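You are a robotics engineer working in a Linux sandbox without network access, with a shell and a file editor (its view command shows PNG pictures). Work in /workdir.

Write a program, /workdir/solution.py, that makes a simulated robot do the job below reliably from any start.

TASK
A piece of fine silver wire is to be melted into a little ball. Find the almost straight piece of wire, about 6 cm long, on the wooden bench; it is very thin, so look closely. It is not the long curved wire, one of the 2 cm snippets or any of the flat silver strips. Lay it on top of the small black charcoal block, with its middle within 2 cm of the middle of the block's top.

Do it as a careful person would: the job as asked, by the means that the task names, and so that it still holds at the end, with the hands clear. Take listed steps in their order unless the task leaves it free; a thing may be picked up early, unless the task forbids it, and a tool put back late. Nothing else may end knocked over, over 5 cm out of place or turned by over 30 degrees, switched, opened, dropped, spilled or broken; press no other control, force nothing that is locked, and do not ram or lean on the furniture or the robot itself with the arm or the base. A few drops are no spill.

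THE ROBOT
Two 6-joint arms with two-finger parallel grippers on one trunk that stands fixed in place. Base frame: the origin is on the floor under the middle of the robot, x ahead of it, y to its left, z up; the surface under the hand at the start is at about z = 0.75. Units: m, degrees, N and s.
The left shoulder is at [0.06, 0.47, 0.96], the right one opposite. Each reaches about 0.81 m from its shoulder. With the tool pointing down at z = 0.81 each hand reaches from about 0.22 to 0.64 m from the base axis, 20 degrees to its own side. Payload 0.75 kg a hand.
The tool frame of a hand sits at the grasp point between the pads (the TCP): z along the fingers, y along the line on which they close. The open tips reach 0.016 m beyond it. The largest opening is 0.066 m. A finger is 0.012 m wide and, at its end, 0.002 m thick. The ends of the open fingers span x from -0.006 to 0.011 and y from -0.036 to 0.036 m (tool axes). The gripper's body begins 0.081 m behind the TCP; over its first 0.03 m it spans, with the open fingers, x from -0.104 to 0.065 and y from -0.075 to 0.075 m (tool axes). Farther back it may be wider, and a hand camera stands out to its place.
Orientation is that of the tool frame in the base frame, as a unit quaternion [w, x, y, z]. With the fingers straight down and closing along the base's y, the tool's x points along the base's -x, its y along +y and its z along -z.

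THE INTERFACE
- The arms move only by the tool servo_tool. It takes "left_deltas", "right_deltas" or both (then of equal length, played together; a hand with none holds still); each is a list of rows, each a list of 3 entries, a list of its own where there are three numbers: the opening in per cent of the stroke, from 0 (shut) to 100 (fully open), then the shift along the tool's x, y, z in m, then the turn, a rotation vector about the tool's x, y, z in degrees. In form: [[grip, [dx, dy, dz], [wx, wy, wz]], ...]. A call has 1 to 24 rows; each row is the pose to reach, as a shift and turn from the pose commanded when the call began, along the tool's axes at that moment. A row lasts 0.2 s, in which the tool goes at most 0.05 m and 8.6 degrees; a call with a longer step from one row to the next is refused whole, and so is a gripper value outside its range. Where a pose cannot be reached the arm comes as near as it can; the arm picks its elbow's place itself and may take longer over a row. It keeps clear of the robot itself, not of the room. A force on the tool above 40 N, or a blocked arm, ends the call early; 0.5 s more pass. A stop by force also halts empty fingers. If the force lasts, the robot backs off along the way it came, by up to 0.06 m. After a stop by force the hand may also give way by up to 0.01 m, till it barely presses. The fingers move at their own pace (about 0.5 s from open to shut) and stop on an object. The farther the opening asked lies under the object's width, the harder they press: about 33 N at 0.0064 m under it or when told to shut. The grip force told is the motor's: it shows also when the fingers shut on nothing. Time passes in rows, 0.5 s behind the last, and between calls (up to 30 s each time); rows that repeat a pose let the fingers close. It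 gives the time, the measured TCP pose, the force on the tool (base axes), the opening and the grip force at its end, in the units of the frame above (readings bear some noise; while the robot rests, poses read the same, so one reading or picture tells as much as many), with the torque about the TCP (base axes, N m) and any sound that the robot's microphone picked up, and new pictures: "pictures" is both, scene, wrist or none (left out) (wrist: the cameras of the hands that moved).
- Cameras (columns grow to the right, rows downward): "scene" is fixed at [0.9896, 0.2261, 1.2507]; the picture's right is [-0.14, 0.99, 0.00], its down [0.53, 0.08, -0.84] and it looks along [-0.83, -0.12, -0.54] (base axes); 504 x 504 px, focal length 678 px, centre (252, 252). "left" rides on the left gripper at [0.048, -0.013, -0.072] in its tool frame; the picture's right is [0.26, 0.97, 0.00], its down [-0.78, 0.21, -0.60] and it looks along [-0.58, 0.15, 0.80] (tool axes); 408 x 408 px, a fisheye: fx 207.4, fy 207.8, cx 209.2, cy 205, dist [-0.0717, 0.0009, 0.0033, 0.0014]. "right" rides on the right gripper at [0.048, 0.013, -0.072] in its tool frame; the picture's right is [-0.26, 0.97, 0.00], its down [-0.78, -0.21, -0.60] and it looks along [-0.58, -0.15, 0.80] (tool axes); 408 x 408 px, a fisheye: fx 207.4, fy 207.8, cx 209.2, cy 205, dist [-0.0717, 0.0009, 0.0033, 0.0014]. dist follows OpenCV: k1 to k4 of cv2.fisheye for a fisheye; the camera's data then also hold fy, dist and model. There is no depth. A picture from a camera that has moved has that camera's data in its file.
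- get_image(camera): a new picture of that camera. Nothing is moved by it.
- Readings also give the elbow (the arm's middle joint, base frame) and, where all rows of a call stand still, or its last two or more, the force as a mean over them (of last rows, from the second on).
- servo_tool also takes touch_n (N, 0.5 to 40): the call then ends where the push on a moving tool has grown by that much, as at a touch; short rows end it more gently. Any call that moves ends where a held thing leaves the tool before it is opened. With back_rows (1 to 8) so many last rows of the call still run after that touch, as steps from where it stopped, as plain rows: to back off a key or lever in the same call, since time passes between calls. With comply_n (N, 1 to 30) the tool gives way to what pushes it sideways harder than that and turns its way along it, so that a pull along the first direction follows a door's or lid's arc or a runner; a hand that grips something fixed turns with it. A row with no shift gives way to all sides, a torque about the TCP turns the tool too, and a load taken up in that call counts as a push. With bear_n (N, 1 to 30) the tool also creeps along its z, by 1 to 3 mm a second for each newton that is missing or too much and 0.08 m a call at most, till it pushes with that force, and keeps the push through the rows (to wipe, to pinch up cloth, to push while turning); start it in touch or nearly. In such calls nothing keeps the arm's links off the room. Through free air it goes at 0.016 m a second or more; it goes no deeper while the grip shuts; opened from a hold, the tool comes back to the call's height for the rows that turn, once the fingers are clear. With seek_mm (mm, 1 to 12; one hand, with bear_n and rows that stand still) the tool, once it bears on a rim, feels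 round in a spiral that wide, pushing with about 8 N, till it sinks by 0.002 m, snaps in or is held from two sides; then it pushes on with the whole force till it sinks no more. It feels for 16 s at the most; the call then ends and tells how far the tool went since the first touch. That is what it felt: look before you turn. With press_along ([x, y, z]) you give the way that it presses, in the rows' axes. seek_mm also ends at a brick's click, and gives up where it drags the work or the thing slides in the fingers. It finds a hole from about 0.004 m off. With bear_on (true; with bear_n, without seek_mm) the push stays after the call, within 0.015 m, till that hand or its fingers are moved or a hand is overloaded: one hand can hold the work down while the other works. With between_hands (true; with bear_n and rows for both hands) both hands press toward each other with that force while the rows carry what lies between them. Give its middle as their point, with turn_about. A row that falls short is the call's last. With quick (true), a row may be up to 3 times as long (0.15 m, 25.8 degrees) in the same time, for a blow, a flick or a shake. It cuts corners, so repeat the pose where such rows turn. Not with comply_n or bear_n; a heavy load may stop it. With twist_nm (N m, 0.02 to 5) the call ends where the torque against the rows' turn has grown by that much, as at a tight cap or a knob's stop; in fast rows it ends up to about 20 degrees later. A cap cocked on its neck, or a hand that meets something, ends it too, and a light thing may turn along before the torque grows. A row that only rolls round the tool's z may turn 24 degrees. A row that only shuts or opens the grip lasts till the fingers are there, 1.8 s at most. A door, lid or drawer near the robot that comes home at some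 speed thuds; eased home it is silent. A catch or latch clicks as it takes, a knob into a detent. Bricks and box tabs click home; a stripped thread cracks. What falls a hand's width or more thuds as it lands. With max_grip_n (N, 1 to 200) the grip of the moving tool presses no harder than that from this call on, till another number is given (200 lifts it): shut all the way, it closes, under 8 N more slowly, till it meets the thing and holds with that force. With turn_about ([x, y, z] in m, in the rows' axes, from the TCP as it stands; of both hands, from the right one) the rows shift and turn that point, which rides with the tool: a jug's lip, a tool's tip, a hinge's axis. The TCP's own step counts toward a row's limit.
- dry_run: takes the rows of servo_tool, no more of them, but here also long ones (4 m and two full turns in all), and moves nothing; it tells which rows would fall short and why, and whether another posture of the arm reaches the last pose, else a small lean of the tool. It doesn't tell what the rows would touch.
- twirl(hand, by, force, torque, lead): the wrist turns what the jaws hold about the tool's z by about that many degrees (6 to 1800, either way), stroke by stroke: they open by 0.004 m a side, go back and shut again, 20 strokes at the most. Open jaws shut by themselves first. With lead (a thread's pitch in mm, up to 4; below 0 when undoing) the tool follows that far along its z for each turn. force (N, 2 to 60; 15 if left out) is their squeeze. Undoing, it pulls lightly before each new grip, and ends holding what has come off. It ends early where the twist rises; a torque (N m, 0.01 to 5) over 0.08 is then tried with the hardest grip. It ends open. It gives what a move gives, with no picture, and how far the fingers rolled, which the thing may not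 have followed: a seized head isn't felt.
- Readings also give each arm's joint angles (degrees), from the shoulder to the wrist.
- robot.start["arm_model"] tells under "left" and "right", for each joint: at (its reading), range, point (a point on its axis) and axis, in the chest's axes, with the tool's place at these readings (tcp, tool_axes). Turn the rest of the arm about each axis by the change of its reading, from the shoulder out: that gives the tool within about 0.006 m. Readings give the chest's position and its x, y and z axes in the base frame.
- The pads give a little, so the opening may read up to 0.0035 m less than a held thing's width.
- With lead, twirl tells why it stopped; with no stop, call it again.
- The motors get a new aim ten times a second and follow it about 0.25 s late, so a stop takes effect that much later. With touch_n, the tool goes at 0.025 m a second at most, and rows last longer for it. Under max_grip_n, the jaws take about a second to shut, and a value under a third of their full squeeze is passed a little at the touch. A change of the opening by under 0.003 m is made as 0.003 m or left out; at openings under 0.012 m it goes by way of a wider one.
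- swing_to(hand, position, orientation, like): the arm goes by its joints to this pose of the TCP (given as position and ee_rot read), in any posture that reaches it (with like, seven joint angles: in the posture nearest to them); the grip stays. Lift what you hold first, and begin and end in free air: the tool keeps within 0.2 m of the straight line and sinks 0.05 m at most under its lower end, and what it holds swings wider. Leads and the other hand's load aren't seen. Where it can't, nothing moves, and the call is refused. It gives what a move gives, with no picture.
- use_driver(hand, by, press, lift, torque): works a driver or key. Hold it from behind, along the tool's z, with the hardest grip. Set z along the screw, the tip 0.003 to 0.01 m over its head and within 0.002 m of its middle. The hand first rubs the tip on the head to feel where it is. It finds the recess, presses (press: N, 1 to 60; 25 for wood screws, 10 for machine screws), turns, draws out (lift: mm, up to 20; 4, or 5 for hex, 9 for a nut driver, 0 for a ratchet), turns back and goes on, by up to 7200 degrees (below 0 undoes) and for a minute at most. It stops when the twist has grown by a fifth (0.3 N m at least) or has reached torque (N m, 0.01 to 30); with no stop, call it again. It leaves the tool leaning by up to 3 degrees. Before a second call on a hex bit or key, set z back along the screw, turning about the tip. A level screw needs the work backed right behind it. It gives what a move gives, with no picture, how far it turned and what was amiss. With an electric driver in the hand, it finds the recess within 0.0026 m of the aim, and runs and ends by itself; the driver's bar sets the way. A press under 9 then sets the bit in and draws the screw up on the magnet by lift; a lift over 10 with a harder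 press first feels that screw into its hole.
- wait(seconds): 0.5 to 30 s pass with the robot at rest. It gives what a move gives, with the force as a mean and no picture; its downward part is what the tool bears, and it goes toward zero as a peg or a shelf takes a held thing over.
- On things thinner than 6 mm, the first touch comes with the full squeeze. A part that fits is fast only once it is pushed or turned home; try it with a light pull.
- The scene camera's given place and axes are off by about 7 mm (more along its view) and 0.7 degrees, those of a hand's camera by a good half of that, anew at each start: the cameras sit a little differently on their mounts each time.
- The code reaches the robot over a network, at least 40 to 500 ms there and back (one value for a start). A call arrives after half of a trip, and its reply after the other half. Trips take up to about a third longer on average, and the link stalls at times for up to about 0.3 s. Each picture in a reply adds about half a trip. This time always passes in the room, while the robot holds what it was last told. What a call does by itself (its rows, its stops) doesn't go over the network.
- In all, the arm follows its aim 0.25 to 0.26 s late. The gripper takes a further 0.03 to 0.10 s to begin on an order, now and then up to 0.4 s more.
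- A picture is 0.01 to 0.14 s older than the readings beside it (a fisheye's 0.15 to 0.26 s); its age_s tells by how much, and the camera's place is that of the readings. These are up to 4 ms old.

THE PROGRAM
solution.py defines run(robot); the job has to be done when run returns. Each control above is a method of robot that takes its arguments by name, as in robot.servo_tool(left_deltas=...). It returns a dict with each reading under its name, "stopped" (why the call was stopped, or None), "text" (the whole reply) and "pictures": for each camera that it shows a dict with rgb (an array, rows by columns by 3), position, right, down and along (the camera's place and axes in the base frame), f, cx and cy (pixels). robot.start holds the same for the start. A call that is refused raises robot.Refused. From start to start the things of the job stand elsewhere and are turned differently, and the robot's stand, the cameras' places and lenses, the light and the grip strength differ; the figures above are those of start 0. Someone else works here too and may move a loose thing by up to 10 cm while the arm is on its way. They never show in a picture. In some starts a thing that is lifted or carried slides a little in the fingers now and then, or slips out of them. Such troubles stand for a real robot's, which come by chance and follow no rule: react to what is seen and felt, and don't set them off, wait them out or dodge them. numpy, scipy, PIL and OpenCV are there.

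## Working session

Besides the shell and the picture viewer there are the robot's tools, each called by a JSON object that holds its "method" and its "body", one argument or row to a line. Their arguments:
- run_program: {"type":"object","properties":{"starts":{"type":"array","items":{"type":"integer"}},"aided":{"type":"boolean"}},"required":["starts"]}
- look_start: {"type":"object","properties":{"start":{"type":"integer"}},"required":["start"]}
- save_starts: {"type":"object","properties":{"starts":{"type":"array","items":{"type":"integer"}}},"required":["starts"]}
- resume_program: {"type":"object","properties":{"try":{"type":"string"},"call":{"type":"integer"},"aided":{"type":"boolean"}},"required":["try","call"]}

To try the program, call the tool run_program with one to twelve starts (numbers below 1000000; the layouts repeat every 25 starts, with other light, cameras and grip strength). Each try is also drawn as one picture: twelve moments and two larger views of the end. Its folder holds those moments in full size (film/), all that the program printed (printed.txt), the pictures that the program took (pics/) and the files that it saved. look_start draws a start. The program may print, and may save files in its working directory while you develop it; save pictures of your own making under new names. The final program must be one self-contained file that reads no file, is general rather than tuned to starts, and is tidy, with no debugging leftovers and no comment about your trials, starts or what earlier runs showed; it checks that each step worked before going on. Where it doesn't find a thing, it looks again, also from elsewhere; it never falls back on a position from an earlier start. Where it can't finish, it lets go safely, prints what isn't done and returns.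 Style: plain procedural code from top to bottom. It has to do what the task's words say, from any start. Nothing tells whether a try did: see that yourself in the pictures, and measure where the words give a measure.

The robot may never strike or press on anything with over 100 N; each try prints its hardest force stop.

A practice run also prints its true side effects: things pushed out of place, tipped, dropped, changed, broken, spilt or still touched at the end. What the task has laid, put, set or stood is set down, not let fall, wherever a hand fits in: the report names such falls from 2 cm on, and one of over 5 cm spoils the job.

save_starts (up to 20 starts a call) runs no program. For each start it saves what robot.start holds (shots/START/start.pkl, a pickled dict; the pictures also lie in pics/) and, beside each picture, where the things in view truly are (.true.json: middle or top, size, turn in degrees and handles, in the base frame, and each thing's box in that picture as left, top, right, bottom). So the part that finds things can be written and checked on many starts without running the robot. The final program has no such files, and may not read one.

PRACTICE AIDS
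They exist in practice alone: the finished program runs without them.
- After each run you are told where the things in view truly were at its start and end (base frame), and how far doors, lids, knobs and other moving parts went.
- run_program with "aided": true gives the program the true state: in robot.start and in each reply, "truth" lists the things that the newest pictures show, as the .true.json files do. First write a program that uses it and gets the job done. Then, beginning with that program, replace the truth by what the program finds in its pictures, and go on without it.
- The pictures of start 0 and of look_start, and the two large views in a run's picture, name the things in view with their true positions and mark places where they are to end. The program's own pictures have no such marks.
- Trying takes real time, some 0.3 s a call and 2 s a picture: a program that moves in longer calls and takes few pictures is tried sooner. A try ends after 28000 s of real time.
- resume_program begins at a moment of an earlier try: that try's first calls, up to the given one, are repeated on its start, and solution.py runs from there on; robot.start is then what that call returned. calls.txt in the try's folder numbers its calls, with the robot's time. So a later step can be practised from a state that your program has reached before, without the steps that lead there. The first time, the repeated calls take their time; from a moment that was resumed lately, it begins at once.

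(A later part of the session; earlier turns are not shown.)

```bash
cd /workdir && cat src/head.py src/arm.py src/plan.py
```

```text
"""Lays the short silver wire on the charcoal block.

The wire is too thin to be pinched off the bench. The left hand therefore slides it under its fingertips, round
the other things, until one end stands out over the bench's near edge, takes it by that end and lays it on the block.
"""
import itertools
import re

import cv2
import numpy as np
from scipy import ndimage, sparse
from scipy.optimize import least_squares
from scipy.sparse.csgraph import dijkstra
from scipy.spatial.transform import Rotation

BENCH_Z = 0.75
WIRE_LENGTH, WIRE_BOW = 0.058, 0.0024
BLOCK = np.array([0.07, 0.034, 0.02])
UP = np.array([0.0, 0.0, 1.0])


class Stuck(Exception):
    """The job cannot go on."""


# ---------------------------------------------------------------- geometry

def turn(vector):
    return Rotation.from_rotvec(vector).as_matrix()


def rotation(matrix):
    return Rotation.from_matrix(matrix).as_rotvec()


def unit(heading):
    return np.array([np.cos(np.radians(heading)), np.sin(np.radians(heading)), 0.0])


def bearing(vector):
    return np.degrees(np.arctan2(vector[..., 1], vector[..., 0]))


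def wrap(angle, period=360):
    return (angle + period / 2) % period - period / 2


def level(point, z=BENCH_Z):
    return np.array([point[0], point[1], z])


def blur(image, sigma):
    return cv2.GaussianBlur(image, (0, 0), sigma)


def disc(radius):
    return cv2.getStructuringElement(cv2.MORPH_ELLIPSE, (2 * radius + 1, 2 * radius + 1))


MAP = np.dstack(np.meshgrid(np.arange(200, 750) / 1000, np.arange(-250, 420) / 1000, [BENCH_Z], indexing='ij'))


# ---------------------------------------------------------------- the left arm

JOINTS = [0, 1, 3, 4, 5, 6]
DEAD_BAND = np.array([0.3, 2.4, 0.7, 0.5, 0.7, 0.5])
SAG = np.array([0, -0.9, 0, 0, -0.2, 0])
SHOULDER = np.eye(6)[1]
PRESS = 6
arm = {}


def read_pose(reply, hand='left'):
    w, x, y, z = reply[hand + '_ee_rot']
    return np.array(reply[hand + '_position'], float), Rotation.from_quat([x, y, z, w]).as_matrix()


def tool_axes(heading, lean=0.0, roll=0.0):
    """Fingers down, closing across the heading; a lean points them toward the heading, a roll to its left."""
    return Rotation.from_euler('ZYX', [heading, -lean, roll], degrees=True).as_matrix() @ np.diag([-1.0, 1.0, -1.0])


def forward(angles):
    """Tool position, tool axes and Jacobian (per degree) at these joint angles."""
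    model = arm['model']
    axes, origin, links = np.eye(3), np.zeros(3), []
    for joint, angle in zip(JOINTS, angles):
        axis = np.array(model['axis'][joint]) / np.linalg.norm(model['axis'][joint])
        point = np.array(model['point'][joint])
        links.append((axes @ axis, axes @ point + origin))
        bend = turn(axis * np.radians(angle - model['at'][joint]))
        origin = origin + axes @ (point - bend @ point)
        axes = axes @ bend
    tcp = axes @ np.array(model['tcp']) + origin
    jacobian = np.radians([np.r_[np.cross(axis, tcp - point), axis] for axis, point in links]).T
    return tcp + arm['chest'], axes @ Rotation.from_matrix(np.array(model['tool_axes']).T).as_matrix(), jacobian


def inverse(position, axes, angles):
    angles = np.array(angles, float)
    for _ in range(25):
        at, turned, jacobian = forward(angles)
        step = np.linalg.solve(jacobian, np.r_[position - at, rotation(axes @ turned.T)])
        angles += step * min(1, 20 / (np.abs(step).max() + 1e-9))
        if np.abs(step).max() < 1e-4:
            break
    return angles


def joints():
    return inverse(*read_pose(arm['reply']), np.array(arm['reply']['left_joint angles'])[JOINTS])


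def command_joints():
    return inverse(*arm['command'], joints())


def tip_pose():
    """Where the middle of the fingertips truly is, and the tool's true axes."""
    position, axes = read_pose(arm['reply'])
    return position + axes @ arm['tip'] + arm['shift'], arm['twist'] @ axes


def shoulder_place():
    return arm['chest'] + arm['model']['point'][1]


def wrist_place(tip, axes):
    """Where the wrist has to be for this pose of the fingertips, from the shoulder."""
    return tip - arm['shift'] - arm['twist'].T @ axes @ (arm['tip'] + [0, 0, 0.2]) - shoulder_place()


def joints_for(tip, axes):
    wrist, axes = wrist_place(tip, axes), arm['twist'].T @ axes
    wrist *= min(1, 0.602 / np.linalg.norm(wrist))
    guess = [-bearing(wrist), 30, 95, 0, 55, wrap(bearing(-axes[:, 0]) - bearing(wrist))]
    return inverse(shoulder_place() + wrist + 0.2 * axes[:, 2], axes, guess)


def play(robot, poses, **options):
    """Sends (grip, position, axes) rows, and keeps track of the pose that is commanded."""
    (position, axes), (grip, at, turned) = arm['command'], poses[0]
    spin = rotation(turned @ axes.T)
    shares = np.linspace(0, 1, int(max(np.linalg.norm(at - position) / 0.045, np.linalg.norm(spin) / 0.14)) + 2)[1:-1]
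    poses = [(grip, position + share * (at - position), turn(share * spin) @ axes) for share in shares] + poses
    for first in range(0, len(poses), 24):
        position, axes = arm['command']
        part = poses[first:first + 24]
        rows = [[grip, list(axes.T @ (at - position)), list(np.degrees(rotation(axes.T @ turned)))]
                for grip, at, turned in part]
        arm['reply'] = robot.servo_tool(left_deltas=rows, **options)
        arm['command'], arm['grip'] = part[-1][1:], part[-1][0]
        if arm['reply']['stopped']:
            arm['command'] = read_pose(arm['reply'])
            arm['holding'] &= 'left the tool' not in arm['reply']['stopped']
            return False
        short = re.search(r'out of reach.*?row (\d+)', arm['reply']['text'])
        if short and 'bear_n' in options:
            arm['command'] = part[int(short[1]) - 1][1:]
            return False
    return True


def move_joints(robot, angles, grip, step=0.03, hold=1, ahead=0, **options):
    """Moves the command to these joint angles; a first row takes it ahead by the joints' play."""
    limits = np.array(arm['model']['range'])[JOINTS].T + [[0.7], [-0.7]]
    start, angles = np.clip([command_joints() + ahead, angles], *limits)
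    (position, axes, _), (at, turned, _) = forward(start), forward(angles)
    count = int(np.ceil(max(np.linalg.norm(at - position) / step, np.linalg.norm(rotation(turned @ axes.T)) / 0.11, 1)))
    shares = np.minimum(np.arange(int(np.abs(ahead).max() < 0.5), count + hold + 1) / count, 1)
    return play(robot, [(grip,) + forward(start + (angles - start) * share)[:2] for share in shares], **options)


def steer(robot, goal, grip, **options):
    """One move to these joint angles, with each joint's sag and friction allowed for."""
    before = joints()
    way = np.sign(goal - before)
    moving = np.abs(goal - before) > [0.06, 0.12, 0.12, 0.18, 0.18, 0.36]
    command = command_joints()
    angles = np.where(moving, goal + arm['sag'] + way * DEAD_BAND / 2, command)
    ahead = moving * np.clip(angles - command - (goal - before), -DEAD_BAND, DEAD_BAND)
    free = move_joints(robot, angles, grip, ahead=ahead, **options)
    if free:
        arm['sag'] = np.clip(arm['sag'] + moving * np.clip(0.75 * (goal - joints()), -1.5, 1.5), -5, 5)
    return free


def go(robot, tip, axes, grip, **options):
    return steer(robot, joints_for(tip, axes), grip, **options)


def settle(robot, goal, grip, within=0.0012, **options):
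    """Repeats the move till the fingertips are there, but not against something that holds them up."""
    (position, axes, _), sag, heights = forward(goal), arm['sag'].copy(), []
    for _ in range(6):
        free = steer(robot, goal, grip, **options)
        at, turned = read_pose(arm['reply'])
        miss = np.abs((at - position) * [1, 1, 0.6]).max()
        heights.append(at[2] - position[2])
        if not free or (len(heights) > 2 and min(heights[-3:]) > 0.002 and np.ptp(heights[-3:]) < 0.001):
            arm['sag'] = sag
            return False
        if miss < within and np.abs(rotation(turned @ axes.T)).max() < 8 * within:
            break
    return miss < 3 * within


def pressing(force):
    return dict(bear_n=force, press_along=list(arm['command'][1].T @ [0, 0, -1.0]))


def touch_down(robot, tip, axes, grip):
    """Lands the fingertips there: the last millimetres by the shoulder alone, which keeps them from drifting."""
    goal = joints_for(tip, axes)
    if not settle(robot, goal - 0.7 * SHOULDER, grip, step=0.008):
        return False
    angles = command_joints()
    angles[1] = goal[1] + arm['sag'][1] + DEAD_BAND[1] / 2 + 0.8
    if not move_joints(robot, angles, grip, step=0.005):
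        return False
    return play(robot, [(grip,) + arm['command']] * 4, **pressing(PRESS)) and tip_pose()[0][2] < BENCH_Z + 0.005


def drag_lead(way):
    """How far the command must run ahead of fingertips that slide this way: shift and turn."""
    outward = unit(bearing(tip_pose()[0] - shoulder_place()))
    sideways = np.cross([0, 0, 1], outward)
    inward = (1 - np.clip(way @ outward / 0.3, -1, 1)) / 2
    return np.r_[-0.008 * inward * outward + 0.009 * (way @ sideways) * sideways,
                 np.radians(1.3 * inward * sideways + 0.55 * (way @ sideways) * outward)]


def slide_command(robot, change, count, **options):
    position, axes = arm['command']
    tip = position + axes @ arm['tip']
    poses = []
    for share in np.r_[np.arange(1, count + 1) / count, 1]:
        turned = turn(change[3:] * share) @ axes
        poses.append((arm['grip'], tip + change[:3] * share - turned @ arm['tip'], turned))
    return play(robot, poses, **options)


def drag(robot, path):
    """Slides the pressing fingertips through the (tip, axes) poses of the path."""
    lead, last = np.zeros(6), tip_pose()
    for tip, axes in path:
        at, turned = tip_pose()
        ahead = np.r_[(tip - last[0]) * [1, 1, 0], rotation(axes @ last[1].T)]
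        behind = np.r_[(last[0] - at) * [1, 1, 0], rotation(last[1] @ turned.T)]
        way = ahead[:3] + behind[:3]
        wanted = drag_lead(way / max(np.linalg.norm(way), 0.003))
        change = ahead + 0.6 * behind + wanted - lead
        change[3:] = arm['twist'].T @ change[3:]
        count = int(np.ceil(max(np.linalg.norm(change[:3]) / 0.003, np.linalg.norm(change[3:]) / 0.04, 1)))
        if not slide_command(robot, change, count, **pressing(PRESS)):
            return False
        lead, last = wanted, (tip, axes)
    return True


def slack():
    """How the command differs from the measured pose: shift of the fingertips over the bench, and turn."""
    (position, axes), (at, turned) = arm['command'], read_pose(arm['reply'])
    return np.r_[(position + axes @ arm['tip'] - at - turned @ arm['tip']) * [1, 1, 0], rotation(axes @ turned.T)]


def lift_off(robot, rest):
    """Takes the pull off the fingertips, then raises them by the shoulder alone, so that nothing is dragged."""
    slide_command(robot, rest - slack(), 2, **pressing(3))
    arm['command'] = np.r_[arm['command'][0][:2], read_pose(arm['reply'])[0][2]], arm['command'][1]
    free = move_joints(robot, command_joints() - 4 * SHOULDER, arm['grip'], step=0.008)
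    angles, arm['sag'][1] = command_joints(), SAG[1]
    lag = joints()[1] + SAG[1] - DEAD_BAND[1] / 2 - angles[1]
    arm['command'] = arm['command'][0] + [0, 0, lag * forward(angles)[2][2, 1]], arm['command'][1]
    return free


# ---------------------------------------------------------------- where the hand and the wire may go

SPAN = 0.017
HAND = np.array([[[-0.035, -0.075, -0.14], [0.035, 0.075, -0.096]],  # boxes in tool axes, from the fingertips: the rail,
                 [[-0.115, -0.026, -0.17], [0, 0.026, -0.096]],  # the housing,
                 [[0, -0.028, -0.14], [0.067, 0.002, -0.08]],  # the camera,
                 [[-0.04, -0.04, -0.25], [0.04, 0.04, -0.096]],  # the wrist
                 [[-0.02, -0.045, -0.096], [0.02, 0.045, 0]]])  # and the fingers
BODY = np.array([low + (high - low) * share / 2 for low, high in HAND[:3] for share in np.ndindex(3, 3, 3)])
FINGERS = np.array([[x * height, y * (0.017 + height * 0.55), -height] for x in (-0.4, 0.4) for y in (-1, 0, 1)
                    for height in (0, 0.03, 0.06)])
PLACES = MAP[20:460:3, 100:580:3]
HEADINGS = np.arange(-90, 90, 7.5)
bench = dict(torch=np.zeros((0, 4)))


def torch_gap(tips, axes):
    """How far the hand stays from the torch, with the fingertips at these places."""
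    balls, gap = bench['torch'], np.full(tips.shape[:-1], 0.05)
    near = (np.linalg.norm(balls[:1, :2] - tips[..., None, :2], axis=-1) < 0.24).any(-1)
    if near.any():
        local = (balls[:, :3] - tips[near][:, None]) @ axes
        beyond = np.array([np.maximum(low - local, local - high).T for low, high in HAND])
        outside = np.linalg.norm(np.maximum(beyond, 0), axis=1) + np.minimum(beyond.max(1), 0)
        gap[near] = np.minimum((outside - balls[:, 3:]).min((0, 1)), 0.05)
    return gap


def clearance(tip, axes):
    """How far the hand stays from the torch, and above the block and the other tall things."""
    points, room = tip + np.r_[BODY, FINGERS] @ axes.T, torch_gap(tip, axes)
    if 'tall' in bench:
        away = read_map(bench['tall'], points[None])[0] - np.repeat([0.02, 0], [len(BODY), len(FINGERS)])
        room = min(room, np.maximum(away, points[:, 2] - BENCH_Z - 0.075).min())
        near = np.abs(in_block(bench['block'], points)) < BLOCK[:2] / 2 + 0.006
        room = np.where(near.all(1), 2 * (points[:, 2] - BENCH_Z - BLOCK[2]), room).min()
    return room


def strain(tip, axes):
    """How awkward a pose is: stretched out, close to something, or with the wrist rolled near its stop."""
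    wrist = wrist_place(tip, axes)
    reach, roll = np.linalg.norm(wrist), abs(wrap(bearing(-axes[:, 0]) - bearing(wrist)))
    farthest = min(0.597, 0.59 + wrist[2] / 4)  # with the wrist low, the shoulder meets its stop sooner
    return (np.interp(reach, [0.565, 0.578, 0.7], [0, 0.5, 13]) + 300 * max(reach - farthest, 0)
            + np.interp(clearance(tip, axes), [-0.05, 0, 0.008, 0.02], [30, 7, 2.5, 0]) + np.interp(roll, [140, 168, 180], [0, 2.8, 16]))


def depth(points):
    """How far in from the bench's near edge."""
    return (points - bench['edge']['at']) @ unit(bench['edge']['heading'])


def stretch(points):
    """How far the wrist is from the shoulder when the hand stands upright there."""
    return np.linalg.norm(points - shoulder_place() - arm['shift'] + 0.215 * arm['twist'][2], axis=-1)


def elbow_room(points, heading):
    """How far from the torch the upright hand can stay on a wire with this heading, turned as the wrist allows."""
    outward = bearing(points - shoulder_place())
    return np.max([np.where(np.abs(wrap(tool - outward)) < 160, torch_gap(points, tool_axes(tool)), -1)
                   for tool in (heading + 90, heading - 90)], 0)


def must_lean(points, heading):
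    """Where the hand cannot stand nearly upright on a wire with this heading, for want of reach or for the torch."""
    far = stretch(points) - np.abs((points - shoulder_place()) @ unit(heading + 90)) * 0.028 > 0.587
    return far | (elbow_room(points, heading) < 0.012)


def in_block(block, points):
    """How far from the block's middle, along it and across it."""
    return (points - block['at']) @ np.array([unit(block['heading']), unit(block['heading'] + 90)]).T


def beside_block(block, margin):
    return (np.abs(in_block(block, MAP)) < BLOCK[:2] / 2 + margin).all(2)


def beside_wire(wire, margin):
    cells = np.ones(MAP.shape[:2], np.uint8)
    line = (arc(wire, np.linspace(-WIRE_LENGTH / 2, WIRE_LENGTH / 2, 9)) - MAP[0, 0])[:, 1::-1] * 1000
    cv2.polylines(cells, [line.round().astype(np.int32)], False, 0)
    return ndimage.distance_transform_edt(cells) < margin * 1000


def without_wire(things, wire):
    """The map of things, less the wire and the specks that its glints leave beside it."""
    things = things * ~beside_wire(wire, 0.003)
    groups, count = ndimage.label(things > 0, np.ones((3, 3)))
    weight = np.where(beside_wire(wire, 0.015), 1, 40)
    return things * (ndimage.sum_labels(weight, groups, np.arange(count + 1)) >= 40)[groups]


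def attachment(wire):
    """How much a line seems part of something else: it goes on at both ends, or runs into a handle."""
    things = (bench['things'] > 0.7).astype(np.uint8)
    beyond = arc(wire, np.outer([1, -1], np.arange(0.033, 0.046, 0.001)))
    thin, wide = (read_map(image, beyond).mean(1) for image in (cv2.dilate(things, disc(1)), cv2.morphologyEx(things, cv2.MORPH_OPEN, disc(3))))
    return 0.6 * max(thin.min() - 0.5, 0) + 0.2 * wide.max()


def nearness(cells):
    gap = ndimage.distance_transform_edt(~cells) if cells.any() else np.full(cells.shape, 99.0)
    return 12 * cells + 4 * np.exp(-gap / 1.3) + 0.04 * np.exp(-gap / 6)


def plan_routes():
    """For each place and heading of the wire, the next one on the safest way to the edge, where it lies square.

    The wire follows the fingertips best lengthwise, so turns and sideways moves cost more.
    """
    things, thick = bench['things'], cv2.dilate(bench['thick'].astype(np.uint8), disc(5)) > 0
    for_wire = np.maximum(nearness(things > 0.7), 0.05 * nearness(things > 0.2))
    for_fingers = np.maximum(2 * for_wire, nearness(thick))
    offsets = np.dstack(np.mgrid[-32:33, -32:33]) / 1000
    inside, leaning, cost = depth(PLACES), np.array([must_lean(PLACES, heading) for heading in HEADINGS]), []
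    for heading in HEADINGS:
        along, across = np.abs(offsets @ unit(heading)[:2]), np.abs(offsets @ unit(heading + 90)[:2])
        wire, fingers = (along < WIRE_LENGTH / 2) & (across < 0.0015), (np.abs(along - SPAN - 0.001) < 0.0015) & (across < 0.006)
        risk = cv2.filter2D(for_wire, -1, wire / 3) + cv2.filter2D(for_fingers, -1, fingers / 3)
        cost.append(1 + 3 * np.maximum(read_map(risk, PLACES), 0)
                    + np.interp(elbow_room(PLACES, heading), [-0.04, 0, 0.015, 0.035], [60, 15, 2, 0]))
    cost = np.array(cost) + np.interp(stretch(PLACES), [0.56, 0.587, 0.602, 0.68, 0.72], [0, 1.5, 12, 16, 200]) + 3 * leaning
    cost += np.interp(inside, [0.015, 0.027], [300, 0])
    nodes = np.arange(cost.size).reshape(cost.shape)
    links = [(nodes, np.roll(nodes, 1, 0), 12 * (cost + np.roll(cost, 1, 0)) + 1e5 * (leaning | np.roll(leaning, 1, 0)))]
    rows, columns = inside.shape
    for i, j in ((1, 0), (0, 1), (1, 1), (1, -1), (2, 1), (2, -1), (1, 2), (1, -2)):
        here = np.s_[..., :rows - i, max(-j, 0):columns - max(j, 0)]
        there = np.s_[..., i:, max(j, 0):columns - max(-j, 0)]
        sideways = np.interp(np.abs(wrap(bearing(np.array([i, j])) - HEADINGS, 180)), [0, 14, 90], [0, 0.2, 6])[:, None, None]
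        toll = (cost[here] + cost[there]) * (1 + sideways) + 100 * sideways * (leaning[here] | leaning[there])
        links.append((nodes[here], nodes[there], 3 * np.hypot(i, j) * toll))
    starts, ends, lengths = [np.concatenate([link[k].ravel() for link in links]) for k in range(3)]
    square = np.abs(HEADINGS - bench['edge']['heading'])[:, None, None] < 4
    goals = square & (np.abs(inside - 0.03) < 0.0016) & (np.abs(stretch(PLACES) - 0.46) < 0.1) & (cost < 4)
    if not goals.any():
        raise Stuck("there is no free place at the bench's edge")
    graph = sparse.csr_matrix((lengths, (starts, ends)), shape=(cost.size, cost.size))
    bench['next'] = dijkstra(graph, directed=False, indices=nodes[goals], return_predecessors=True, min_only=True)[1]
    bench.update(cost=cost, leaning=leaning)


def node_at(step):
    """The node of the plan that is nearest to this x, y and heading."""
    cell = np.round(np.r_[(step[2] + 90) / 7.5, (step[:2] - PLACES[0, 0, :2]) / 0.003]).astype(int)
    return np.ravel_multi_index(cell, bench['cost'].shape, mode=('wrap', 'clip', 'clip'))


def route_from(start):
    """The planned way of the wire as rows of x, y, heading, cost and whether the hand must lean."""
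    route, node, heading = [], node_at(start), start[2]
    while node >= 0:
        k, i, j = np.unravel_index(node, bench['cost'].shape)
        heading += wrap(HEADINGS[k] - heading, 180)
        route.append([*PLACES[i, j, :2], heading, bench['cost'][k, i, j], bench['leaning'][k, i, j]])
        node = bench['next'][node]
    route = np.array(route + route[-1:] * 2)
    return np.c_[ndimage.uniform_filter1d(route[:, :4], 5, axis=0, mode='nearest'), route[:, 4]]
```

```bash
cd /workdir && sed -n 205,262p src/job.py; cat src/tail.py; cat st.py t4.py; ls runs | tail -12; ls runs/062_start42
```

```text
    if leaning and along is None:
        along = SPAN * np.sign(unit(wire['heading']) @ (shoulder_place() - wire['at']))
    tip, holds = arc(wire, [-SPAN, SPAN] if along is None else [along]).mean(0), []
    for skew, side in itertools.product((0,) if along is None else (0, 25, -25), (90, -90)):
        heading = wire['heading'] + side + skew
        outward = [np.sign(unit(heading + way) @ (tip - shoulder_place())) for way in (0, 90)]
        for lean in (0, 1.5, 3, 4.5):
            for roll in range(0, 41, 8) if leaning else (0,):
                axes = tool_axes(heading, lean * outward[0], roll * outward[1])
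                cost = max(strain(*pose) for pose in [(tip, axes)] + [carried(wire, step, tip, axes) for step in steps])
                cost += (1 + leaning) * (lean / 2.5) ** 2 + roll / 30 + abs(skew) / 20
                cost += 0.15 * np.linalg.norm(rotation(axes @ tip_pose()[1].T))
                place = tip + 0.001 * UP + lean * outward[0] * 0.0003 * unit(heading)
                holds.append(dict(tip=place, axes=axes, grip=SPREAD if along is None else SHUT, steps=steps, strain=cost))
    return min(holds, key=lambda hold: hold['strain'])


def drawing_hold(wire, length):
    """Draws the wire lengthwise by the end that leads."""
    start, along = np.r_[wire['at'][:2], wire['heading']], 0.02 * np.sign(length)
    shift = length * unit(wire['heading'])
    leaning = any(must_lean(arc(wire, along) + share * shift, wire['heading']) for share in (0, 1))
    return pressing_hold(wire, [start + shift / 2, start + shift], leaning, along)


def raking_hold(wire, toll):
    """For a wire that lies crosswise out of reach: the leaning fingers stand behind it and push it toward the shoulder."""
    away = wire['heading'] + 90 * np.sign(unit(wire['heading'] + 90) @ (wire['at'] - shoulder_place()))
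    start, tip = np.r_[wire['at'][:2], wire['heading']], arc(wire, [-SPAN, SPAN]).mean(0) + 0.011 * unit(away) + 0.002 * UP
    shift = np.clip(stretch(wire['at']) - 0.583, 0.014, 0.025) * unit(away)
    holds = [dict(tip=tip, axes=axes, grip=SPREAD, steps=[start - shift / 2, start - shift], strain=strain(tip, axes) + lean / 6 + toll)
             for lean in range(6, 34, 3) for axes in (tool_axes(away, lean), tool_axes(away + 180, -lean))]
    return min(holds, key=lambda hold: hold['strain'])


def pushing_hold(wire, crossed):
    """For a wire that lies across another: one finger stands beside it and pushes it off the other's nearer end."""
    def beside(side):
        points = patch(arc(wire, crossed), wire['heading'] + side, np.arange(0.008, 0.03, 0.001), np.arange(-0.015, 0.015, 0.001))
        return read_map(bench['things'], points).sum()

    way = unit(wire['heading'] + min((90, -90), key=beside))
    start = np.r_[wire['at'][:2], wire['heading']]
    tip = arc(wire, crossed - np.copysign(max(abs(crossed), 0.014), crossed)) + (SPAN - 0.006) * way + 0.003 * UP
    holds = [dict(tip=tip, axes=axes, grip=SPREAD, steps=[start + 0.012 * way, start + 0.024 * way], strain=strain(tip, axes))
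             for axes in (tool_axes(bearing(way) - side, 0, side / 15) for side in (90, -90))]
    return min(holds, key=lambda hold: hold['strain'])


def overhang(wire):
    """How far the wire's end stands out over the edge, and the wire's heading in over the bench."""
    skew = wrap(wire['heading'] - bench['edge']['heading'], 180)
    return WIRE_LENGTH / 2 - depth(wire['at']) / max(np.cos(np.radians(skew)), 0.1), bench['edge']['heading'] + skew


def shuffled(start, end, legs):
    """Steps to the end that also go to and fro lengthwise, where there is most room: a wire that slides turns easily."""
    def steps(offsets):


import pickle, time
LOG=[]
def note(*a): open('notes.txt','a').write(' '.join(str(x) for x in a)+'\n')
def mm(v): return np.round(np.array(v)*1000).astype(int).tolist()
def truth_of(name):
    for r in LOG[::-1]:
        for t in r.get('truth',[]):
            if t['name']==name: return t
def wire_truth():
    t=truth_of('short silver wire')
    return (mm(t['centre']),t.get('yaw'),t.get('tilt')) if t else None
def block_truth():
    t=truth_of('charcoal block')
    return mm(t['centre']) if t else None
class Spy:
    def __init__(s,robot): s.r=robot; s.start=robot.start; s.Refused=robot.Refused; LOG.append(robot.start)
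    def __getattr__(s,n):
        def f(**k):
            if len(LOG)==700: LOG.append({}); raise Stuck('practice run cut short')
            r=getattr(s.r,n)(**k); LOG.append(r)
            if r.get('stopped'): note('STOPPED',len(LOG)-1,r['stopped'][:70])
            return r
        return f
real_run=run
def run(robot):
    try: real_run(Spy(robot))
    finally:
        pickle.dump(LOG,open('log.pkl','wb'))
# st.py run : one line per stroke: plan and what the wire then did
import re,sys
ls=open(f'runs/{sys.argv[1]}/notes.txt').read().split('\n'); last=None; pend=None; n=0; bl=[]
for l in ls:
    m=re.match(r'\s+look\d* \[(-?\d+), (-?\d+)\] (-?\d+) (-?\d) score (\S+)',l)
    if m: last=m.groups(); n+=1; continue
    m=re.match(r'\s+block free (\S+) same (\S+)',l)
    if m:
        if float(m[2])<0.85: print('   ',l.strip())
        continue
    if not l: continue
    if pend: print(pend,'=>',last and '%s,%s %s s%s %s'%last,'L%d'%n if n>1 else ''); pend=None
    m=re.match(r'stroke grip (\d+) tool (\S+) lean (\d+) r (\S+) w (\S+) q (\d+) land (\w+) (\[.*?\]) to (\[.*?\]) (\S+)',l); n=0
    if m: g=m.groups(); pend=('g%s t%s l%s %s%s to %s %s'%(g[0],g[1],g[2],'' if g[6]=='True' else 'FAIL',g[7],g[8][1:-1],g[9])).replace(', ',',')
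    else: print(re.sub(r'\.0\b','',l.replace(', ',','))[:110])
exec(open('lab.py').read())
def show(run,a,b):
    L=load_run(run); tw=np.eye(3); sh=np.zeros(3)
    for i,r in enumerate(L[:b]):
        if 'view' in r:
            v=make_view(r['pictures']['left']); p,R,g,t=r['pose']; tip=p+R@t
            tw=r['view']['axes']@v['axes'].T; sh=r['view']['at']+tw@(tip-v['at'])-tip
            if i>=a: print(i,'look',np.round(sh*1000).astype(int),np.round((tip+sh)*1000-[0,0,750]).astype(int))
        elif r.get('left_position') is not None and i>=a:
            p,R=read_pose(r); P=p+R@t+sh; A=tw@R; w=wtruth(r); q=np.array(r['left_joint angles'])[JOINTS]
            print(i,'%.0f %.0f %.1f'%tuple(P*1000-[0,0,750]),'lv%.1f pt%.1f h%d'%(np.degrees(A[2,1]),np.degrees(A[2,0]),wrap(bearing(-A[:,0])+90,180)),'q %.1f %.1f %.1f'%(q[1],q[2],q[4]),'F%d'%np.linalg.norm(r['left_contact_force']),w and ('%d %d'%tuple(np.array(w['centre'][:2])*1000),int(w['yaw']),w['tilt']))
show(sys.argv[1],int(sys.argv[2]),int(sys.argv[3]))
061_start22
061_start23
061_start24
061_start84
062_start109
062_start17
062_start18
062_start22
062_start42
062_start47
062_start67
062_start84
bench147.pkl
bench42.pkl
calls.txt
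film
film.png
log.pkl
notes.txt
pics
printed.txt
solution.py
```

```bash
cd /workdir && tail -32 runs/062_start42/notes.txt | cut -c1-220; for n in 17 67 18 84 109; do echo == $n; grep -E "tips|pinch|gripped|down|loose|laid" runs/062_start$n/notes.txt | cut -c1-170; done
```

```text
  look22 [237, 31] 20 1 score 0.26 miss [-19, -15] 23 truth ([-232, 489, 0], 110.0, 0)
  look [231, 60] 2 1 score 0.27 miss [-27, 13] 5 truth ([-232, 489, 0], 110.0, 0)
  look2 [222, 10] 20 1 score 0.28 miss [-33, -37] 24 truth ([-232, 489, 0], 110.0, 0)
  look22 [222, 10] 20 1 score 0.28 miss [-33, -37] 24 truth ([-232, 489, 0], 110.0, 0)
survey 8 block [618, 194, 750] 50 0.37 torch 15 [[592, -27]] [596, 25] edge 248
guesses 0.46[372, -70] 0.46[623, -55] 0.41[586, 93] 0.28[253, 95]
  look [373, -73] -90 1 score 0.28 miss [3, 1] 0 truth ([-232, 489, 0], 110.0, 0)
  look2 [373, -73] -90 1 score 0.28 miss [3, 1] 0 truth ([-232, 489, 0], 110.0, 0)
  look22 [373, -73] -90 1 score 0.28 miss [3, 1] 0 truth ([-232, 489, 0], 110.0, 0)
  look [591, 50] -92 -1 score 0.18 miss [43, -4] -14 truth ([-232, 489, 0], 110.0, 0)
  look2 [591, 50] -92 -1 score 0.18 miss [43, -4] -14 truth ([-232, 489, 0], 110.0, 0)
  look22 [591, 50] -92 -1 score 0.18 miss [43, -4] -14 truth ([-232, 489, 0], 110.0, 0)
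survey 8 block [619, 198, 750] 55 0.39 torch 222 [[596, -25]] [596, -25] edge 248
guesses 0.53[469, 331] 0.29[372, -87] 0.29[480, 272] 0.29[588, 84]
  look [466, 326] -1 -1 score 0.14 miss [-3, -5] -1 truth ([-232, 489, 0], 110.0, 0)
  look2 [467, 324] -1 1 score 0.15 miss [-2, -7] -1 truth ([-232, 489, 0], 110.0, 0)
  look22 [469, 326] -1 -1 score 0.20 miss [0, -5] -1 truth ([-232, 489, 0], 110.0, 0)
survey 8 block [617, 195, 750] 55 0.34 torch 21 [[591, -29]] [600, 23] edge 248
guesses 0.42[585, 229] 0.40[379, 281] 0.34[307, 256] 0.33[588, 85]
  look [587, 207] -90 -1 score 0.19 miss [22, -1] -8 truth ([-232, 489, 0], 110.0, 0)
  look2 [587, 207] -90 -1 score 0.19 miss [22, -1] -8 truth ([-232, 489, 0], 110.0, 0)
  look22 [587, 208] -81 1 score 0.20 miss [21, -1] 1 truth ([-232, 489, 0], 110.0, 0)
  look [379, 273] -93 -1 score 0.18 miss [8, 0] -3 truth ([-232, 489, 0], 110.0, 0)
  look2 [379, 273] -94 -1 score 0.22 miss [8, 0] -4 truth ([-232, 489, 0], 110.0, 0)
  look22 [379, 273] -94 -1 score 0.22 miss [8, 0] -4 truth ([-232, 489, 0], 110.0, 0)
  look [310, 203] 102 -1 score 0.16 miss [-53, -5] 14 truth ([-232, 489, 0], 110.0, 0)
  look2 [310, 203] 102 -1 score 0.16 miss [-53, -5] 14 truth ([-232, 489, 0], 110.0, 0)
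  look22 [310, 203] 102 -1 score 0.16 miss [-53, -5] 14 truth ([-232, 489, 0], 110.0, 0)
  look [592, 56] -88 -1 score 0.17 miss [29, -1] -8 truth ([-232, 489, 0], 110.0, 0)
  look2 [593, 58] -73 1 score 0.17 miss [27, 1] 7 truth ([-232, 489, 0], 110.0, 0)
  look22 [592, 53] -89 -1 score 0.18 miss [32, -1] -9 truth ([-232, 489, 0], 110.0, 0)
Not done: the short wire and the block were not both found on the bench
== 17
tips [ 5.9 -3.  15.5] 0.5
pinch 0.0 0.1 ([263, 16, 755], -3.0, 68)
pinch 0.0006 1.1 ([263, 15, 751], -4.0, 65)
pinch 0.0003 4.8 ([263, 14, 749], -2.0, 73)
gripped [0, -3, -4] overhang 17
down [0, 1, -1] ([614, 194, 778], 36.0, 107)
loose 0.0048 ([614, 196, 770], 53.0, 180)
laid 0.78 [-3, 4, 0] ([614, 196, 770], 53.0, 180) [614, 194, 760]
== 67
tips [ 0.3 -2.  14.7] 0.1
pinch 0.0 15.1 ([262, 25, 751], -18.0, 5)
gripped [0, 1, -11] overhang 17
down [1, 1, 0] ([615, 196, 786], 23.0, 6)
loose 0.004 ([617, 193, 770], 67.0, 180)
laid 0.67 [0, 2, 0] ([617, 193, 770], 67.0, 180) [614, 194, 760]
== 18
tips [ 3.3 -4.2 12.6] 0.2
pinch 0.0 0.1 ([257, 83, 750], -18.0, 1)
pinch 0.0 0.0 ([257, 83, 750], -18.0, 1)
pinch 0.0002 0.0 ([257, 83, 750], -18.0, 1)
pinch 0.0 26.3 ([257, 84, 751], -18.0, 1)
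gripped [-2, 0, -11] overhang 21
down [0, 1, 0] ([617, 155, 786], 37.0, 19)
loose 0.004 ([619, 154, 770], 39.0, 0)
laid 0.43 [2, 4, 0] ([619, 154, 770], 39.0, 0) [620, 153, 760]
== 84
tips [ 2.2  1.2 17.9] 0.5
pinch 0.0005 1.1 ([264, 17, 751], -151.0, 163)
pinch 0.0 0.1 ([264, 17, 750], -150.0, 180)
pinch 0.0002 0.0 ([264, 17, 750], -150.0, 180)
pinch 0.0 21.4 ([264, 18, 750], -149.0, 178)
gripped [-1, 2, -12] overhang 16
down [0, -1, 1] ([595, 82, 793], 1.0, 47)
loose 0.004 ([594, 83, 770], -16.0, 0)
laid 0.79 [-2, -1, 0] ([594, 83, 770], -16.0, 0) [595, 82, 760]
== 109
tips [ 1.9 -0.1 10.5] 1.9
pinch 0.001 0.0 ([263, 18, 750], 147.0, 0)
pinch 0.001 0.0 ([263, 18, 750], 147.0, 0)
pinch 0.0006 0.3 ([263, 19, 750], 149.0, 1)
pinch 0.0002 4.1 ([263, 18, 751], 149.0, 1)
gripped [0, -1, -9] overhang 16
down [-1, 0, -2] ([592, 83, 785], 20.0, 19)
loose 0.0046 ([593, 83, 770], 13.0, 0)
laid 0.51 [0, 0, 0] ([593, 83, 770], 13.0, 0) [595, 82, 760]
```

```bash
cd /workdir && cp -r src src_bak062 && grep -E "tips|pinch|gripped|did not" runs/062_start42/notes.txt | cut -c1-170; for d in runs/05[3-9]_start* runs/06[01]_start*; do if grep -q gripped $d/notes.txt 2>/dev/null; then echo -n "$(basename $d) "; grep -m1 -E "^tips" $d/notes.txt | tr '\n' ' '; grep -E "^pinch" $d/notes.txt | awk '{printf "%s ", $3}'; grep -E "^gripped" $d/notes.txt | cut -c8-40 | tr '\n' ' '; grep -E "^down" $d/notes.txt | sed 's/.*(\[//' | tr '\n' ' '; echo; fi; done
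```

```text
tips [ 5.2 -2.3  9.9] 0.4
pinch 0.0 25.9 ([190, 255, 405], 11.0, 88)
gripped [1, 0, -7] overhang 20
060_start31 tips [ 8.8 -2.6  9.3] 0.3 0.5 0.1 0.1 1.4  [1, 1, -11] overhang 18 520, 136, 783], 64.0, 2) 
060_start32 tips [ 4.2  0.8 13.8] 0.3 0.1 0.1 0.0 0.2 19.9  [2, -1, -11] overhang 19 495, 156, 787], -171.0, 18) 
060_start58 tips [ 8.3  4.8 11.7] 15.7 23.5 0.0 23.1  [0, 0, -10] overhang 17  [1, -1, -10] overhang 16 326, -3, 765], -148.0, 174) 604, 89, 786], -160.0, 12) 
060_start59 tips [ 5.7 -1.1 10.9] 0.7 19.4  [1, 0, -9] overhang 17 598, 81, 791], 48.0, 145) 
061_start133 tips [-0.8  3.1 15.9] 1.2 21.9  [0, 0, -11] overhang 20 down [0, 0, -1] None 
061_start15 tips [ 9.5 -1.5 13.8] 1.2 6.6  [0, 0, -7] overhang 21 down [0, 0, 0] None 
061_start16 tips [ 8.7  1.1 12.1] 0.4 2.1  [-1, 2, -11] overhang 20 down [1, 0, 0] None 
061_start17 tips [ 6.1 -2.8 15.6] 0.5 0.1 0.1 25.7  [-1, 0, -12] overhang 21 down [0, 0, 0] None 
061_start18 tips [ 3.5 -3.7 12.5] 0.1 4.9  [0, -1, -7] overhang 19 down [-5, 4, 45] None 
061_start19 tips [ 3.4  2.7 11. ] 0.5 0.0 1.6  [0, 0, -11] overhang 22 down [1, 0, 1] None 
061_start20 tips [ 4.3 -2.  11.7] 0.2 0.5 25.9  [-1, 1, -12] overhang 15 down [1, 0, -1] None 
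061_start21 tips [-7.  -1.1 22.6] 0.8 5.4  [0, -1, -7] overhang 19 down [-1, 1, 0] None 
061_start23 tips [10.3 -0.1 19. ] 1.6 1.7  [0, 0, -8] overhang 18 down [1, -1, 2] None 
061_start24 tips [ 5.3  1.8 13. ] 0.2 20.5  [-1, -2, -10] overhang 23 down [0, 0, 1] None 
```

```bash
cd /workdir && cat src/cam.py; cat src/exp_grip.py; cat lab.py | head -40
```

```text
# ---------------------------------------------------------------- cameras

def make_view(picture):
    """A picture with its camera, its log colours (brightness, red-blue, green) and the pixels that show wood."""
    axes = Rotation.from_matrix(np.array([picture['right'], picture['down'], picture['along']], float).T).as_matrix()
    view = dict(rgb=np.asarray(picture['rgb']), at=np.array(picture['position'], float), axes=axes,
                f=np.array([picture['f'], picture.get('fy', picture['f'])]),
                c=np.array([picture['cx'], picture['cy']]) - 0.5,
                dist=np.array(picture['dist']) if picture.get('model') == 'fisheye' else None)
    view['told'] = view['at']
    logs = np.log(blur(view['rgb'].astype(np.float32), 0.8) + 4)
    view['colour'] = np.dstack([logs.mean(2), logs[..., 0] - logs[..., 2], logs[..., 1] - logs[..., ::2].mean(2)])
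    places = MAP[70:380:4, 170:490:4]
    off_centre = np.linalg.norm(project(view, places) - view['c'], axis=2)
    middle = sample(view, view['colour'], places)[off_centre < max(view['c'][1] - 5, np.percentile(off_centre, 1))]
    view['colour'] -= np.median(middle[middle[:, 0] > np.percentile(middle[:, 0], 90) - 0.7], 0)
    view['light'] = np.log(view['rgb'].astype(np.float32).mean(2) + 6)
    view['plain'] = (np.abs(view['colour']) < [0.9, 0.3, 0.1]).all(2).astype(np.float32)
    view['clear'] = np.pad(np.ones(np.array(logs.shape[:2]) - 4, np.float32), 2)
    view['wood'] = (np.abs(view['colour']) < [0.5, 0.3, 0.08]).all(2).astype(np.float32)
    return view


def project(view, points):
    local = (points - view['at']) @ view['axes']
    radius = np.hypot(local[..., 0], local[..., 1]) + 1e-9
    angle = np.arctan2(radius, local[..., 2])
    if view['dist'] is None:
        spread = np.tan(np.minimum(angle, 1.4))
    else:
        spread = angle * np.polyval(np.r_[view['dist'][::-1], 1], np.minimum(angle, 1.6) ** 2)
    return local[..., :2] * (spread / radius)[..., None] * view['f'] + view['c']


def sample(view, image, points, mode=cv2.INTER_LINEAR):
    pixels = project(view, points).astype(np.float32)
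    return cv2.remap(image, pixels[..., 0], pixels[..., 1], mode)


def pixel_size(view, points):
    """How much of the bench one pixel covers there."""
    offset = points - view['at']
    return (offset ** 2).sum(-1) / np.abs(offset[..., 2]) / view['f'][0]


def wood_grain(view):
    """The wood's grain as seen from above, and where the view shows it."""
    seen = sample(view, cv2.erode(view['wood'], disc(2)), MAP) > 0.99
    seen = (seen & (pixel_size(view, MAP) < 0.0035)).astype(np.float32)
    light = sample(view, view['colour'][..., 0], MAP)

    def smooth(image, sigma):
        return blur(image * seen, sigma) / (blur(seen, sigma) + 1e-4)

    grain = smooth(light, 1) - smooth(light, 5)
    return np.clip(grain / np.sqrt(smooth(grain ** 2, 8) + 1e-5), -2, 2) * seen, seen


def match_grain(view, reference, reach):
    """Patches of the view's grain: where they seem to be, where the reference has them, and how sharply."""
    grain, seen = wood_grain(view)
    half = 24 if reach > 8 else 16
    wide, matches = half + reach, []
    for i in range(wide, grain.shape[0] - wide, 16):
        for j in range(wide, grain.shape[1] - wide, 16):
            box = np.s_[i - half:i + half + 1, j - half:j + half + 1]
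            if seen[box].mean() < 0.6 or reference[1][box].mean() < 0.5:
                continue
            fit = cv2.matchTemplate(reference[0][i - wide:i + wide + 1, j - wide:j + wide + 1], grain[box], cv2.TM_CCORR)
            fit /= np.sqrt((grain[box] ** 2).sum() * grain[box].size * 0.8)
            a, b = np.unravel_index(fit.argmax(), fit.shape)
            if fit[a, b] < 0.3 or min(a, b) == 0 or max(a, b) == 2 * reach:
                continue
            before, after = np.array([fit[a - 1, b], fit[a, b - 1]]), np.array([fit[a + 1, b], fit[a, b + 1]])
            peak = 2 * fit[a, b] - before - after + 1e-6
            shift = np.array([a, b]) - reach + (after - before) / 2 / peak
            matches.append(np.r_[MAP[i, j], MAP[i, j, :2] + shift / 1000, np.sqrt(peak) * fit[a, b]])
    return np.array(matches)


def register(view, reference, reaches):
    """Corrects the camera's pose till its picture of the grain fits the reference; None if it does not fit."""
    view, at, axes, change = dict(view), view['at'], view['axes'], np.zeros(6)
    for reach in reaches:
        matches = match_grain(view, reference, reach)
        if len(matches) < 8:
            return None
        local = (matches[:, :3] - view['at']) @ view['axes']
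        weight = matches[:, 5:] / np.median(matches[:, 5:])

        def misses(x):
            rays, eye = local @ (turn(x[3:]) @ axes).T, at + x[:3]
            return eye[:2] + rays[:, :2] * ((BENCH_Z - eye[2]) / rays[:, 2:]) - matches[:, 3:5]

        for scale in (reach * 0.0004, reach * 0.0002, max(reach * 0.0001, 0.0005)):
            change = least_squares(lambda x: np.r_[(misses(x) * weight).ravel() / scale, x[:3] / 0.015, x[3:] / 0.08],
                                   change, loss='cauchy', x_scale=[0.01] * 3 + [0.05] * 3).x
        view['at'], view['axes'] = at + change[:3], turn(change[3:]) @ axes
    agree = np.linalg.norm(misses(change), axis=1) < 0.0015
    view['agree'] = (int(agree.sum()), len(agree))  # dev
    return view if agree.sum() >= 8 and agree.mean() > 0.5 else None


def true_up(scene, views):
    """Corrects the scene camera's tilt, which distorts the map, by fitting it together with the hand's views."""
    grain = wood_grain(scene)
    matches = [match_grain(view, grain, 4) for view in views]

    def moved(view, change):
        return dict(view, at=view['at'] + change[:3], axes=turn(change[3:]) @ view['axes'])

    def seems(points, view, change):
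        rays, eye = (points - view['at']) @ turn(change[3:]).T, view['at'] + change[:3]
        return eye[:2] + rays[:, :2] * ((BENCH_Z - eye[2]) / rays[:, 2:])

    def misses(x):
        first, *changes = x.reshape(-1, 6)
        parts = [first[:3] / 0.006, first[3:] / 0.01]
        for view, match, change in zip(views, matches, changes):
            miss = seems(match[:, :3], view, change) - seems(np.c_[match[:, 3:5], match[:, 2]], scene, first)
            scale = 0.0005 * (1 + change[2] / (view['at'][2] - BENCH_Z))
            parts += [(miss * match[:, 5:]).ravel() / np.median(match[:, 5]) / scale, (view['at'] + change[:3] - view['told']) / 0.02]
        return np.concatenate(parts)

    fit = least_squares(misses, np.zeros(6 * len(views) + 6), loss='soft_l1', x_scale=0.01).x.reshape(-1, 6)
    return [moved(view, change) for view, change in zip([scene] + views, fit)]


def find_fingertips(view):
    """The middle between the open fingers' ends, from their corners in a view that is given in tool axes."""
    light = view['rgb'].astype(np.float32).mean(2)
    places, corners = np.array([[0, -0.033, 0], [0, 0.033, 0]]), []
    for place, edges in zip(places, ((171, 93), (116, 30.5))):
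        guess = project(view, place + [0.009, 0, 0.015])
        spots = np.dstack(np.meshgrid(*[np.arange(-22, 22.1, 0.5) + middle for middle in guess]))

        def shade(offset):
            return cv2.remap(light, (spots + offset[:2]).astype(np.float32), None, cv2.INTER_LINEAR)

        score = 1
        for edge, outward in zip(edges, (90, -90)):
            along, across = unit(edge), unit(edge + outward)
            score *= np.maximum(sum(shade(along * t + across) - shade(along * t - across) for t in range(2, 14)), 0)
        corners.append(spots[np.unravel_index(score.argmax(), score.shape)])
    fit = least_squares(lambda x: (project(view, places + x) - corners).ravel(), [0.009, 0, 0.015], x_scale=0.001)
    return fit.x - [0.005, 0, 0], np.abs(fit.fun).max()


def clear_of_fingers(view, tip, axes, gap):
    """The pixels of a hand camera's picture that show neither its fingers nor its black rim."""
    clear = np.zeros(view['rgb'].shape[:2], np.float32)
    cv2.circle(clear, tuple(view['c'].round().astype(int).tolist()), 209, 1, -1)
    for side, edges in ((-1, (163 + gap * 190, 135, 91 + gap * 200)), (1, (98 - gap * 150, 60, 28 - gap * 60))):
        corner = project(view, tip + axes @ [0.005, side * gap / 2, 0]) + [-2 * side, -5]
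        wedge = [corner] + [corner + 900 * unit(edge)[:2] for edge in edges]
        cv2.fillPoly(clear, [np.round(wedge).astype(np.int32)], 0)
    clear[:2] = clear[-2:] = clear[:, :2] = clear[:, -2:] = 0
    return clear

VARIANTS=[(0,200,8),(0,3,8),(0.5,200,8),(0,10,8),(0,200,4),(0,6,8),(0.1,200,8),(0,200,12),(0,20,8),(0.8,200,8)]
def real_run(robot):
    get_ready(robot)
    wire=search_wire(robot)
    k0=int(robot.start['left_position'][0]*1e4)%len(VARIANTS)
    for k in range(10):
        g,f,d=VARIANTS[(k+k0)%len(VARIANTS)]
        wire=slide_to_edge(robot,wire)
        if not wire: note('GX lost'); return
        off=level(np.array(truth_of('short silver wire')['centre'])-wire['at'],0)
        hold, inward = next_hold(wire), overhang(wire)[1]
        settle(robot, joints_for(hold['tip'] + 0.008 * UP, hold['axes']), AJAR, step=0.008,max_grip_n=200)
        ok=settle(robot, joints_for(hold['tip'] - d/1000 * UP, hold['axes']), AJAR, step=0.004)
        t0=tip_pose()[0]; f0=arm['reply']['left_finger_force']
        play(robot, [(g,) + arm['command']] * 3, max_grip_n=f)
        tip,axes=tip_pose()
        def rel():
            t,a=tip_pose(); w=truth_of('short silver wire')
            return mm(np.array([unit(inward),unit(inward+90),UP])@axes@a.T@(np.array(w['centre'])-off-t)),w['tilt']
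        out=['GX',(g,f,d),ok,'skew',round(inward),'out',mm(overhang(wire)[0]),'miss',mm(t0-hold['tip']),f0,'F',arm['reply']['left_finger_force'],arm['reply']['left_finger_gap'],rel()]
        go(robot, level(tip, BENCH_Z + 0.008), axes, g, step=0.005); out.append(rel())
        p=level(tip + 0.07 * unit(inward), BENCH_Z + CARRY)
        go(robot, p, axes, g, step=0.012, hold=2); look(robot); out.append(rel())
        go(robot, p, tool_axes(inward+180+60*np.sign(wrap(bearing(p-shoulder_place())-inward-180)),15), g); go(robot,p,axes,g,hold=2); look(robot); out.append(rel())
        note(*out)
        w=np.array(truth_of('short silver wire')['centre'])-off
        h=w-tip_pose()[0]
        settle(robot,joints_for(level(tip+0.05*unit(inward),BENCH_Z+0.003),axes),g,step=0.006)
        play(robot, [(AJAR,) + arm['command']] * 4, max_grip_n=200)
        go(robot, tip_pose()[0] + 0.03 * UP, axes, AJAR, step=0.005)
        t=truth_of('short silver wire'); note('GX   released',mm(np.array(t['centre'])-off-tip-0.05*unit(inward)-level(h,0)),t['tilt'])
        wire=dict(wire,at=level(np.array(t['centre'])-off),heading=t['yaw']+23.5 if t['tilt']<90 else t['yaw']-23.5)
import pickle,numpy as np,cv2,time,glob,sys
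for f in ('head','cam','find'): exec(open(f'src/{f}.py').read())
from tools import sheet,save
def views_of(run):
    L=pickle.load(open(f'runs/{run}/log.pkl','rb')); out=[]
    T={}
    for r in L:
        for t in r.get('truth',[]): T.setdefault(t['name'],t)
    scene=make_view([r for r in L[1:] if 'scene' in r.get('pictures',{})][0]['pictures']['scene'])
    for r in L:
        if 'view' in r:
            v=make_view(r['pictures']['left']); v['raw']=(v['at'],v['axes']); p,R,g,t=r['pose']; v['clear']=clear_of_fingers(v,p+R@t,R,g); v.update(r['view']); v['pose']=r.get('pose'); out.append(v)
    return scene,out,T
def ortho(v,img=None,z=0.75,box=np.s_[20:480,130:560]):
    return sample(v,v['rgb'] if img is None else img,MAP[box]+[0,0,z-0.75],cv2.INTER_CUBIC)[::-1,::-1]
for f in ('arm','plan'): exec(open(f'src/{f}.py').read())
def set_arm(run):
    r=pickle.load(open(f'runs/{run}/log.pkl','rb'))[0]
    arm.update(model=r['arm_model']['left'],chest=np.array(r['chest position']),shift=np.zeros(3),twist=np.eye(3),tip=np.array([0.004,0,0.015]))
def draw_plan(wire,route,box=np.s_[30:430,150:530]):
    im=(np.dstack([bench['things'],bench['things'],np.maximum(bench['thick'],0.35*must_lean(MAP))])*255).astype('u1').copy()
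    px=lambda p:(int(round((p[1]+.25)*1000)),int(round((p[0]-.2)*1000)))
    for x,y,h,c,_ in route[::4]:
        p=level([x,y]); cv2.line(im,px(p-.029*unit(h)),px(p+.029*unit(h)),(0,200,0) if c<15 else (255,0,0),1)
    return im[box][::-1,::-1]
def note(*a): pass
exec(open('src/job.py').read())
def load_run(run):
    L=pickle.load(open(f'runs/{run}/log.pkl','rb'))
    fs=sorted(glob.glob(f'runs/{run}/bench*.pkl'),key=lambda f:int(f.split('bench')[-1][:-4]))
    bench.update(pickle.load(open(fs[0],'rb')) if fs else {}); set_arm(run)
    return L
def view_at(L,i):
    r=L[i]; v=make_view(r['pictures']['left']); p,R,g,t=r['pose']; v['clear']=clear_of_fingers(v,p+R@t,R,g); v.update(r['view']); return v
def looks(L): return [i for i,r in enumerate(L) if 'view' in r]
def wtruth(r):
    w=[t for t in r.get('truth',[]) if t['name']=='short silver wire']
    return w[0] if w else None
```

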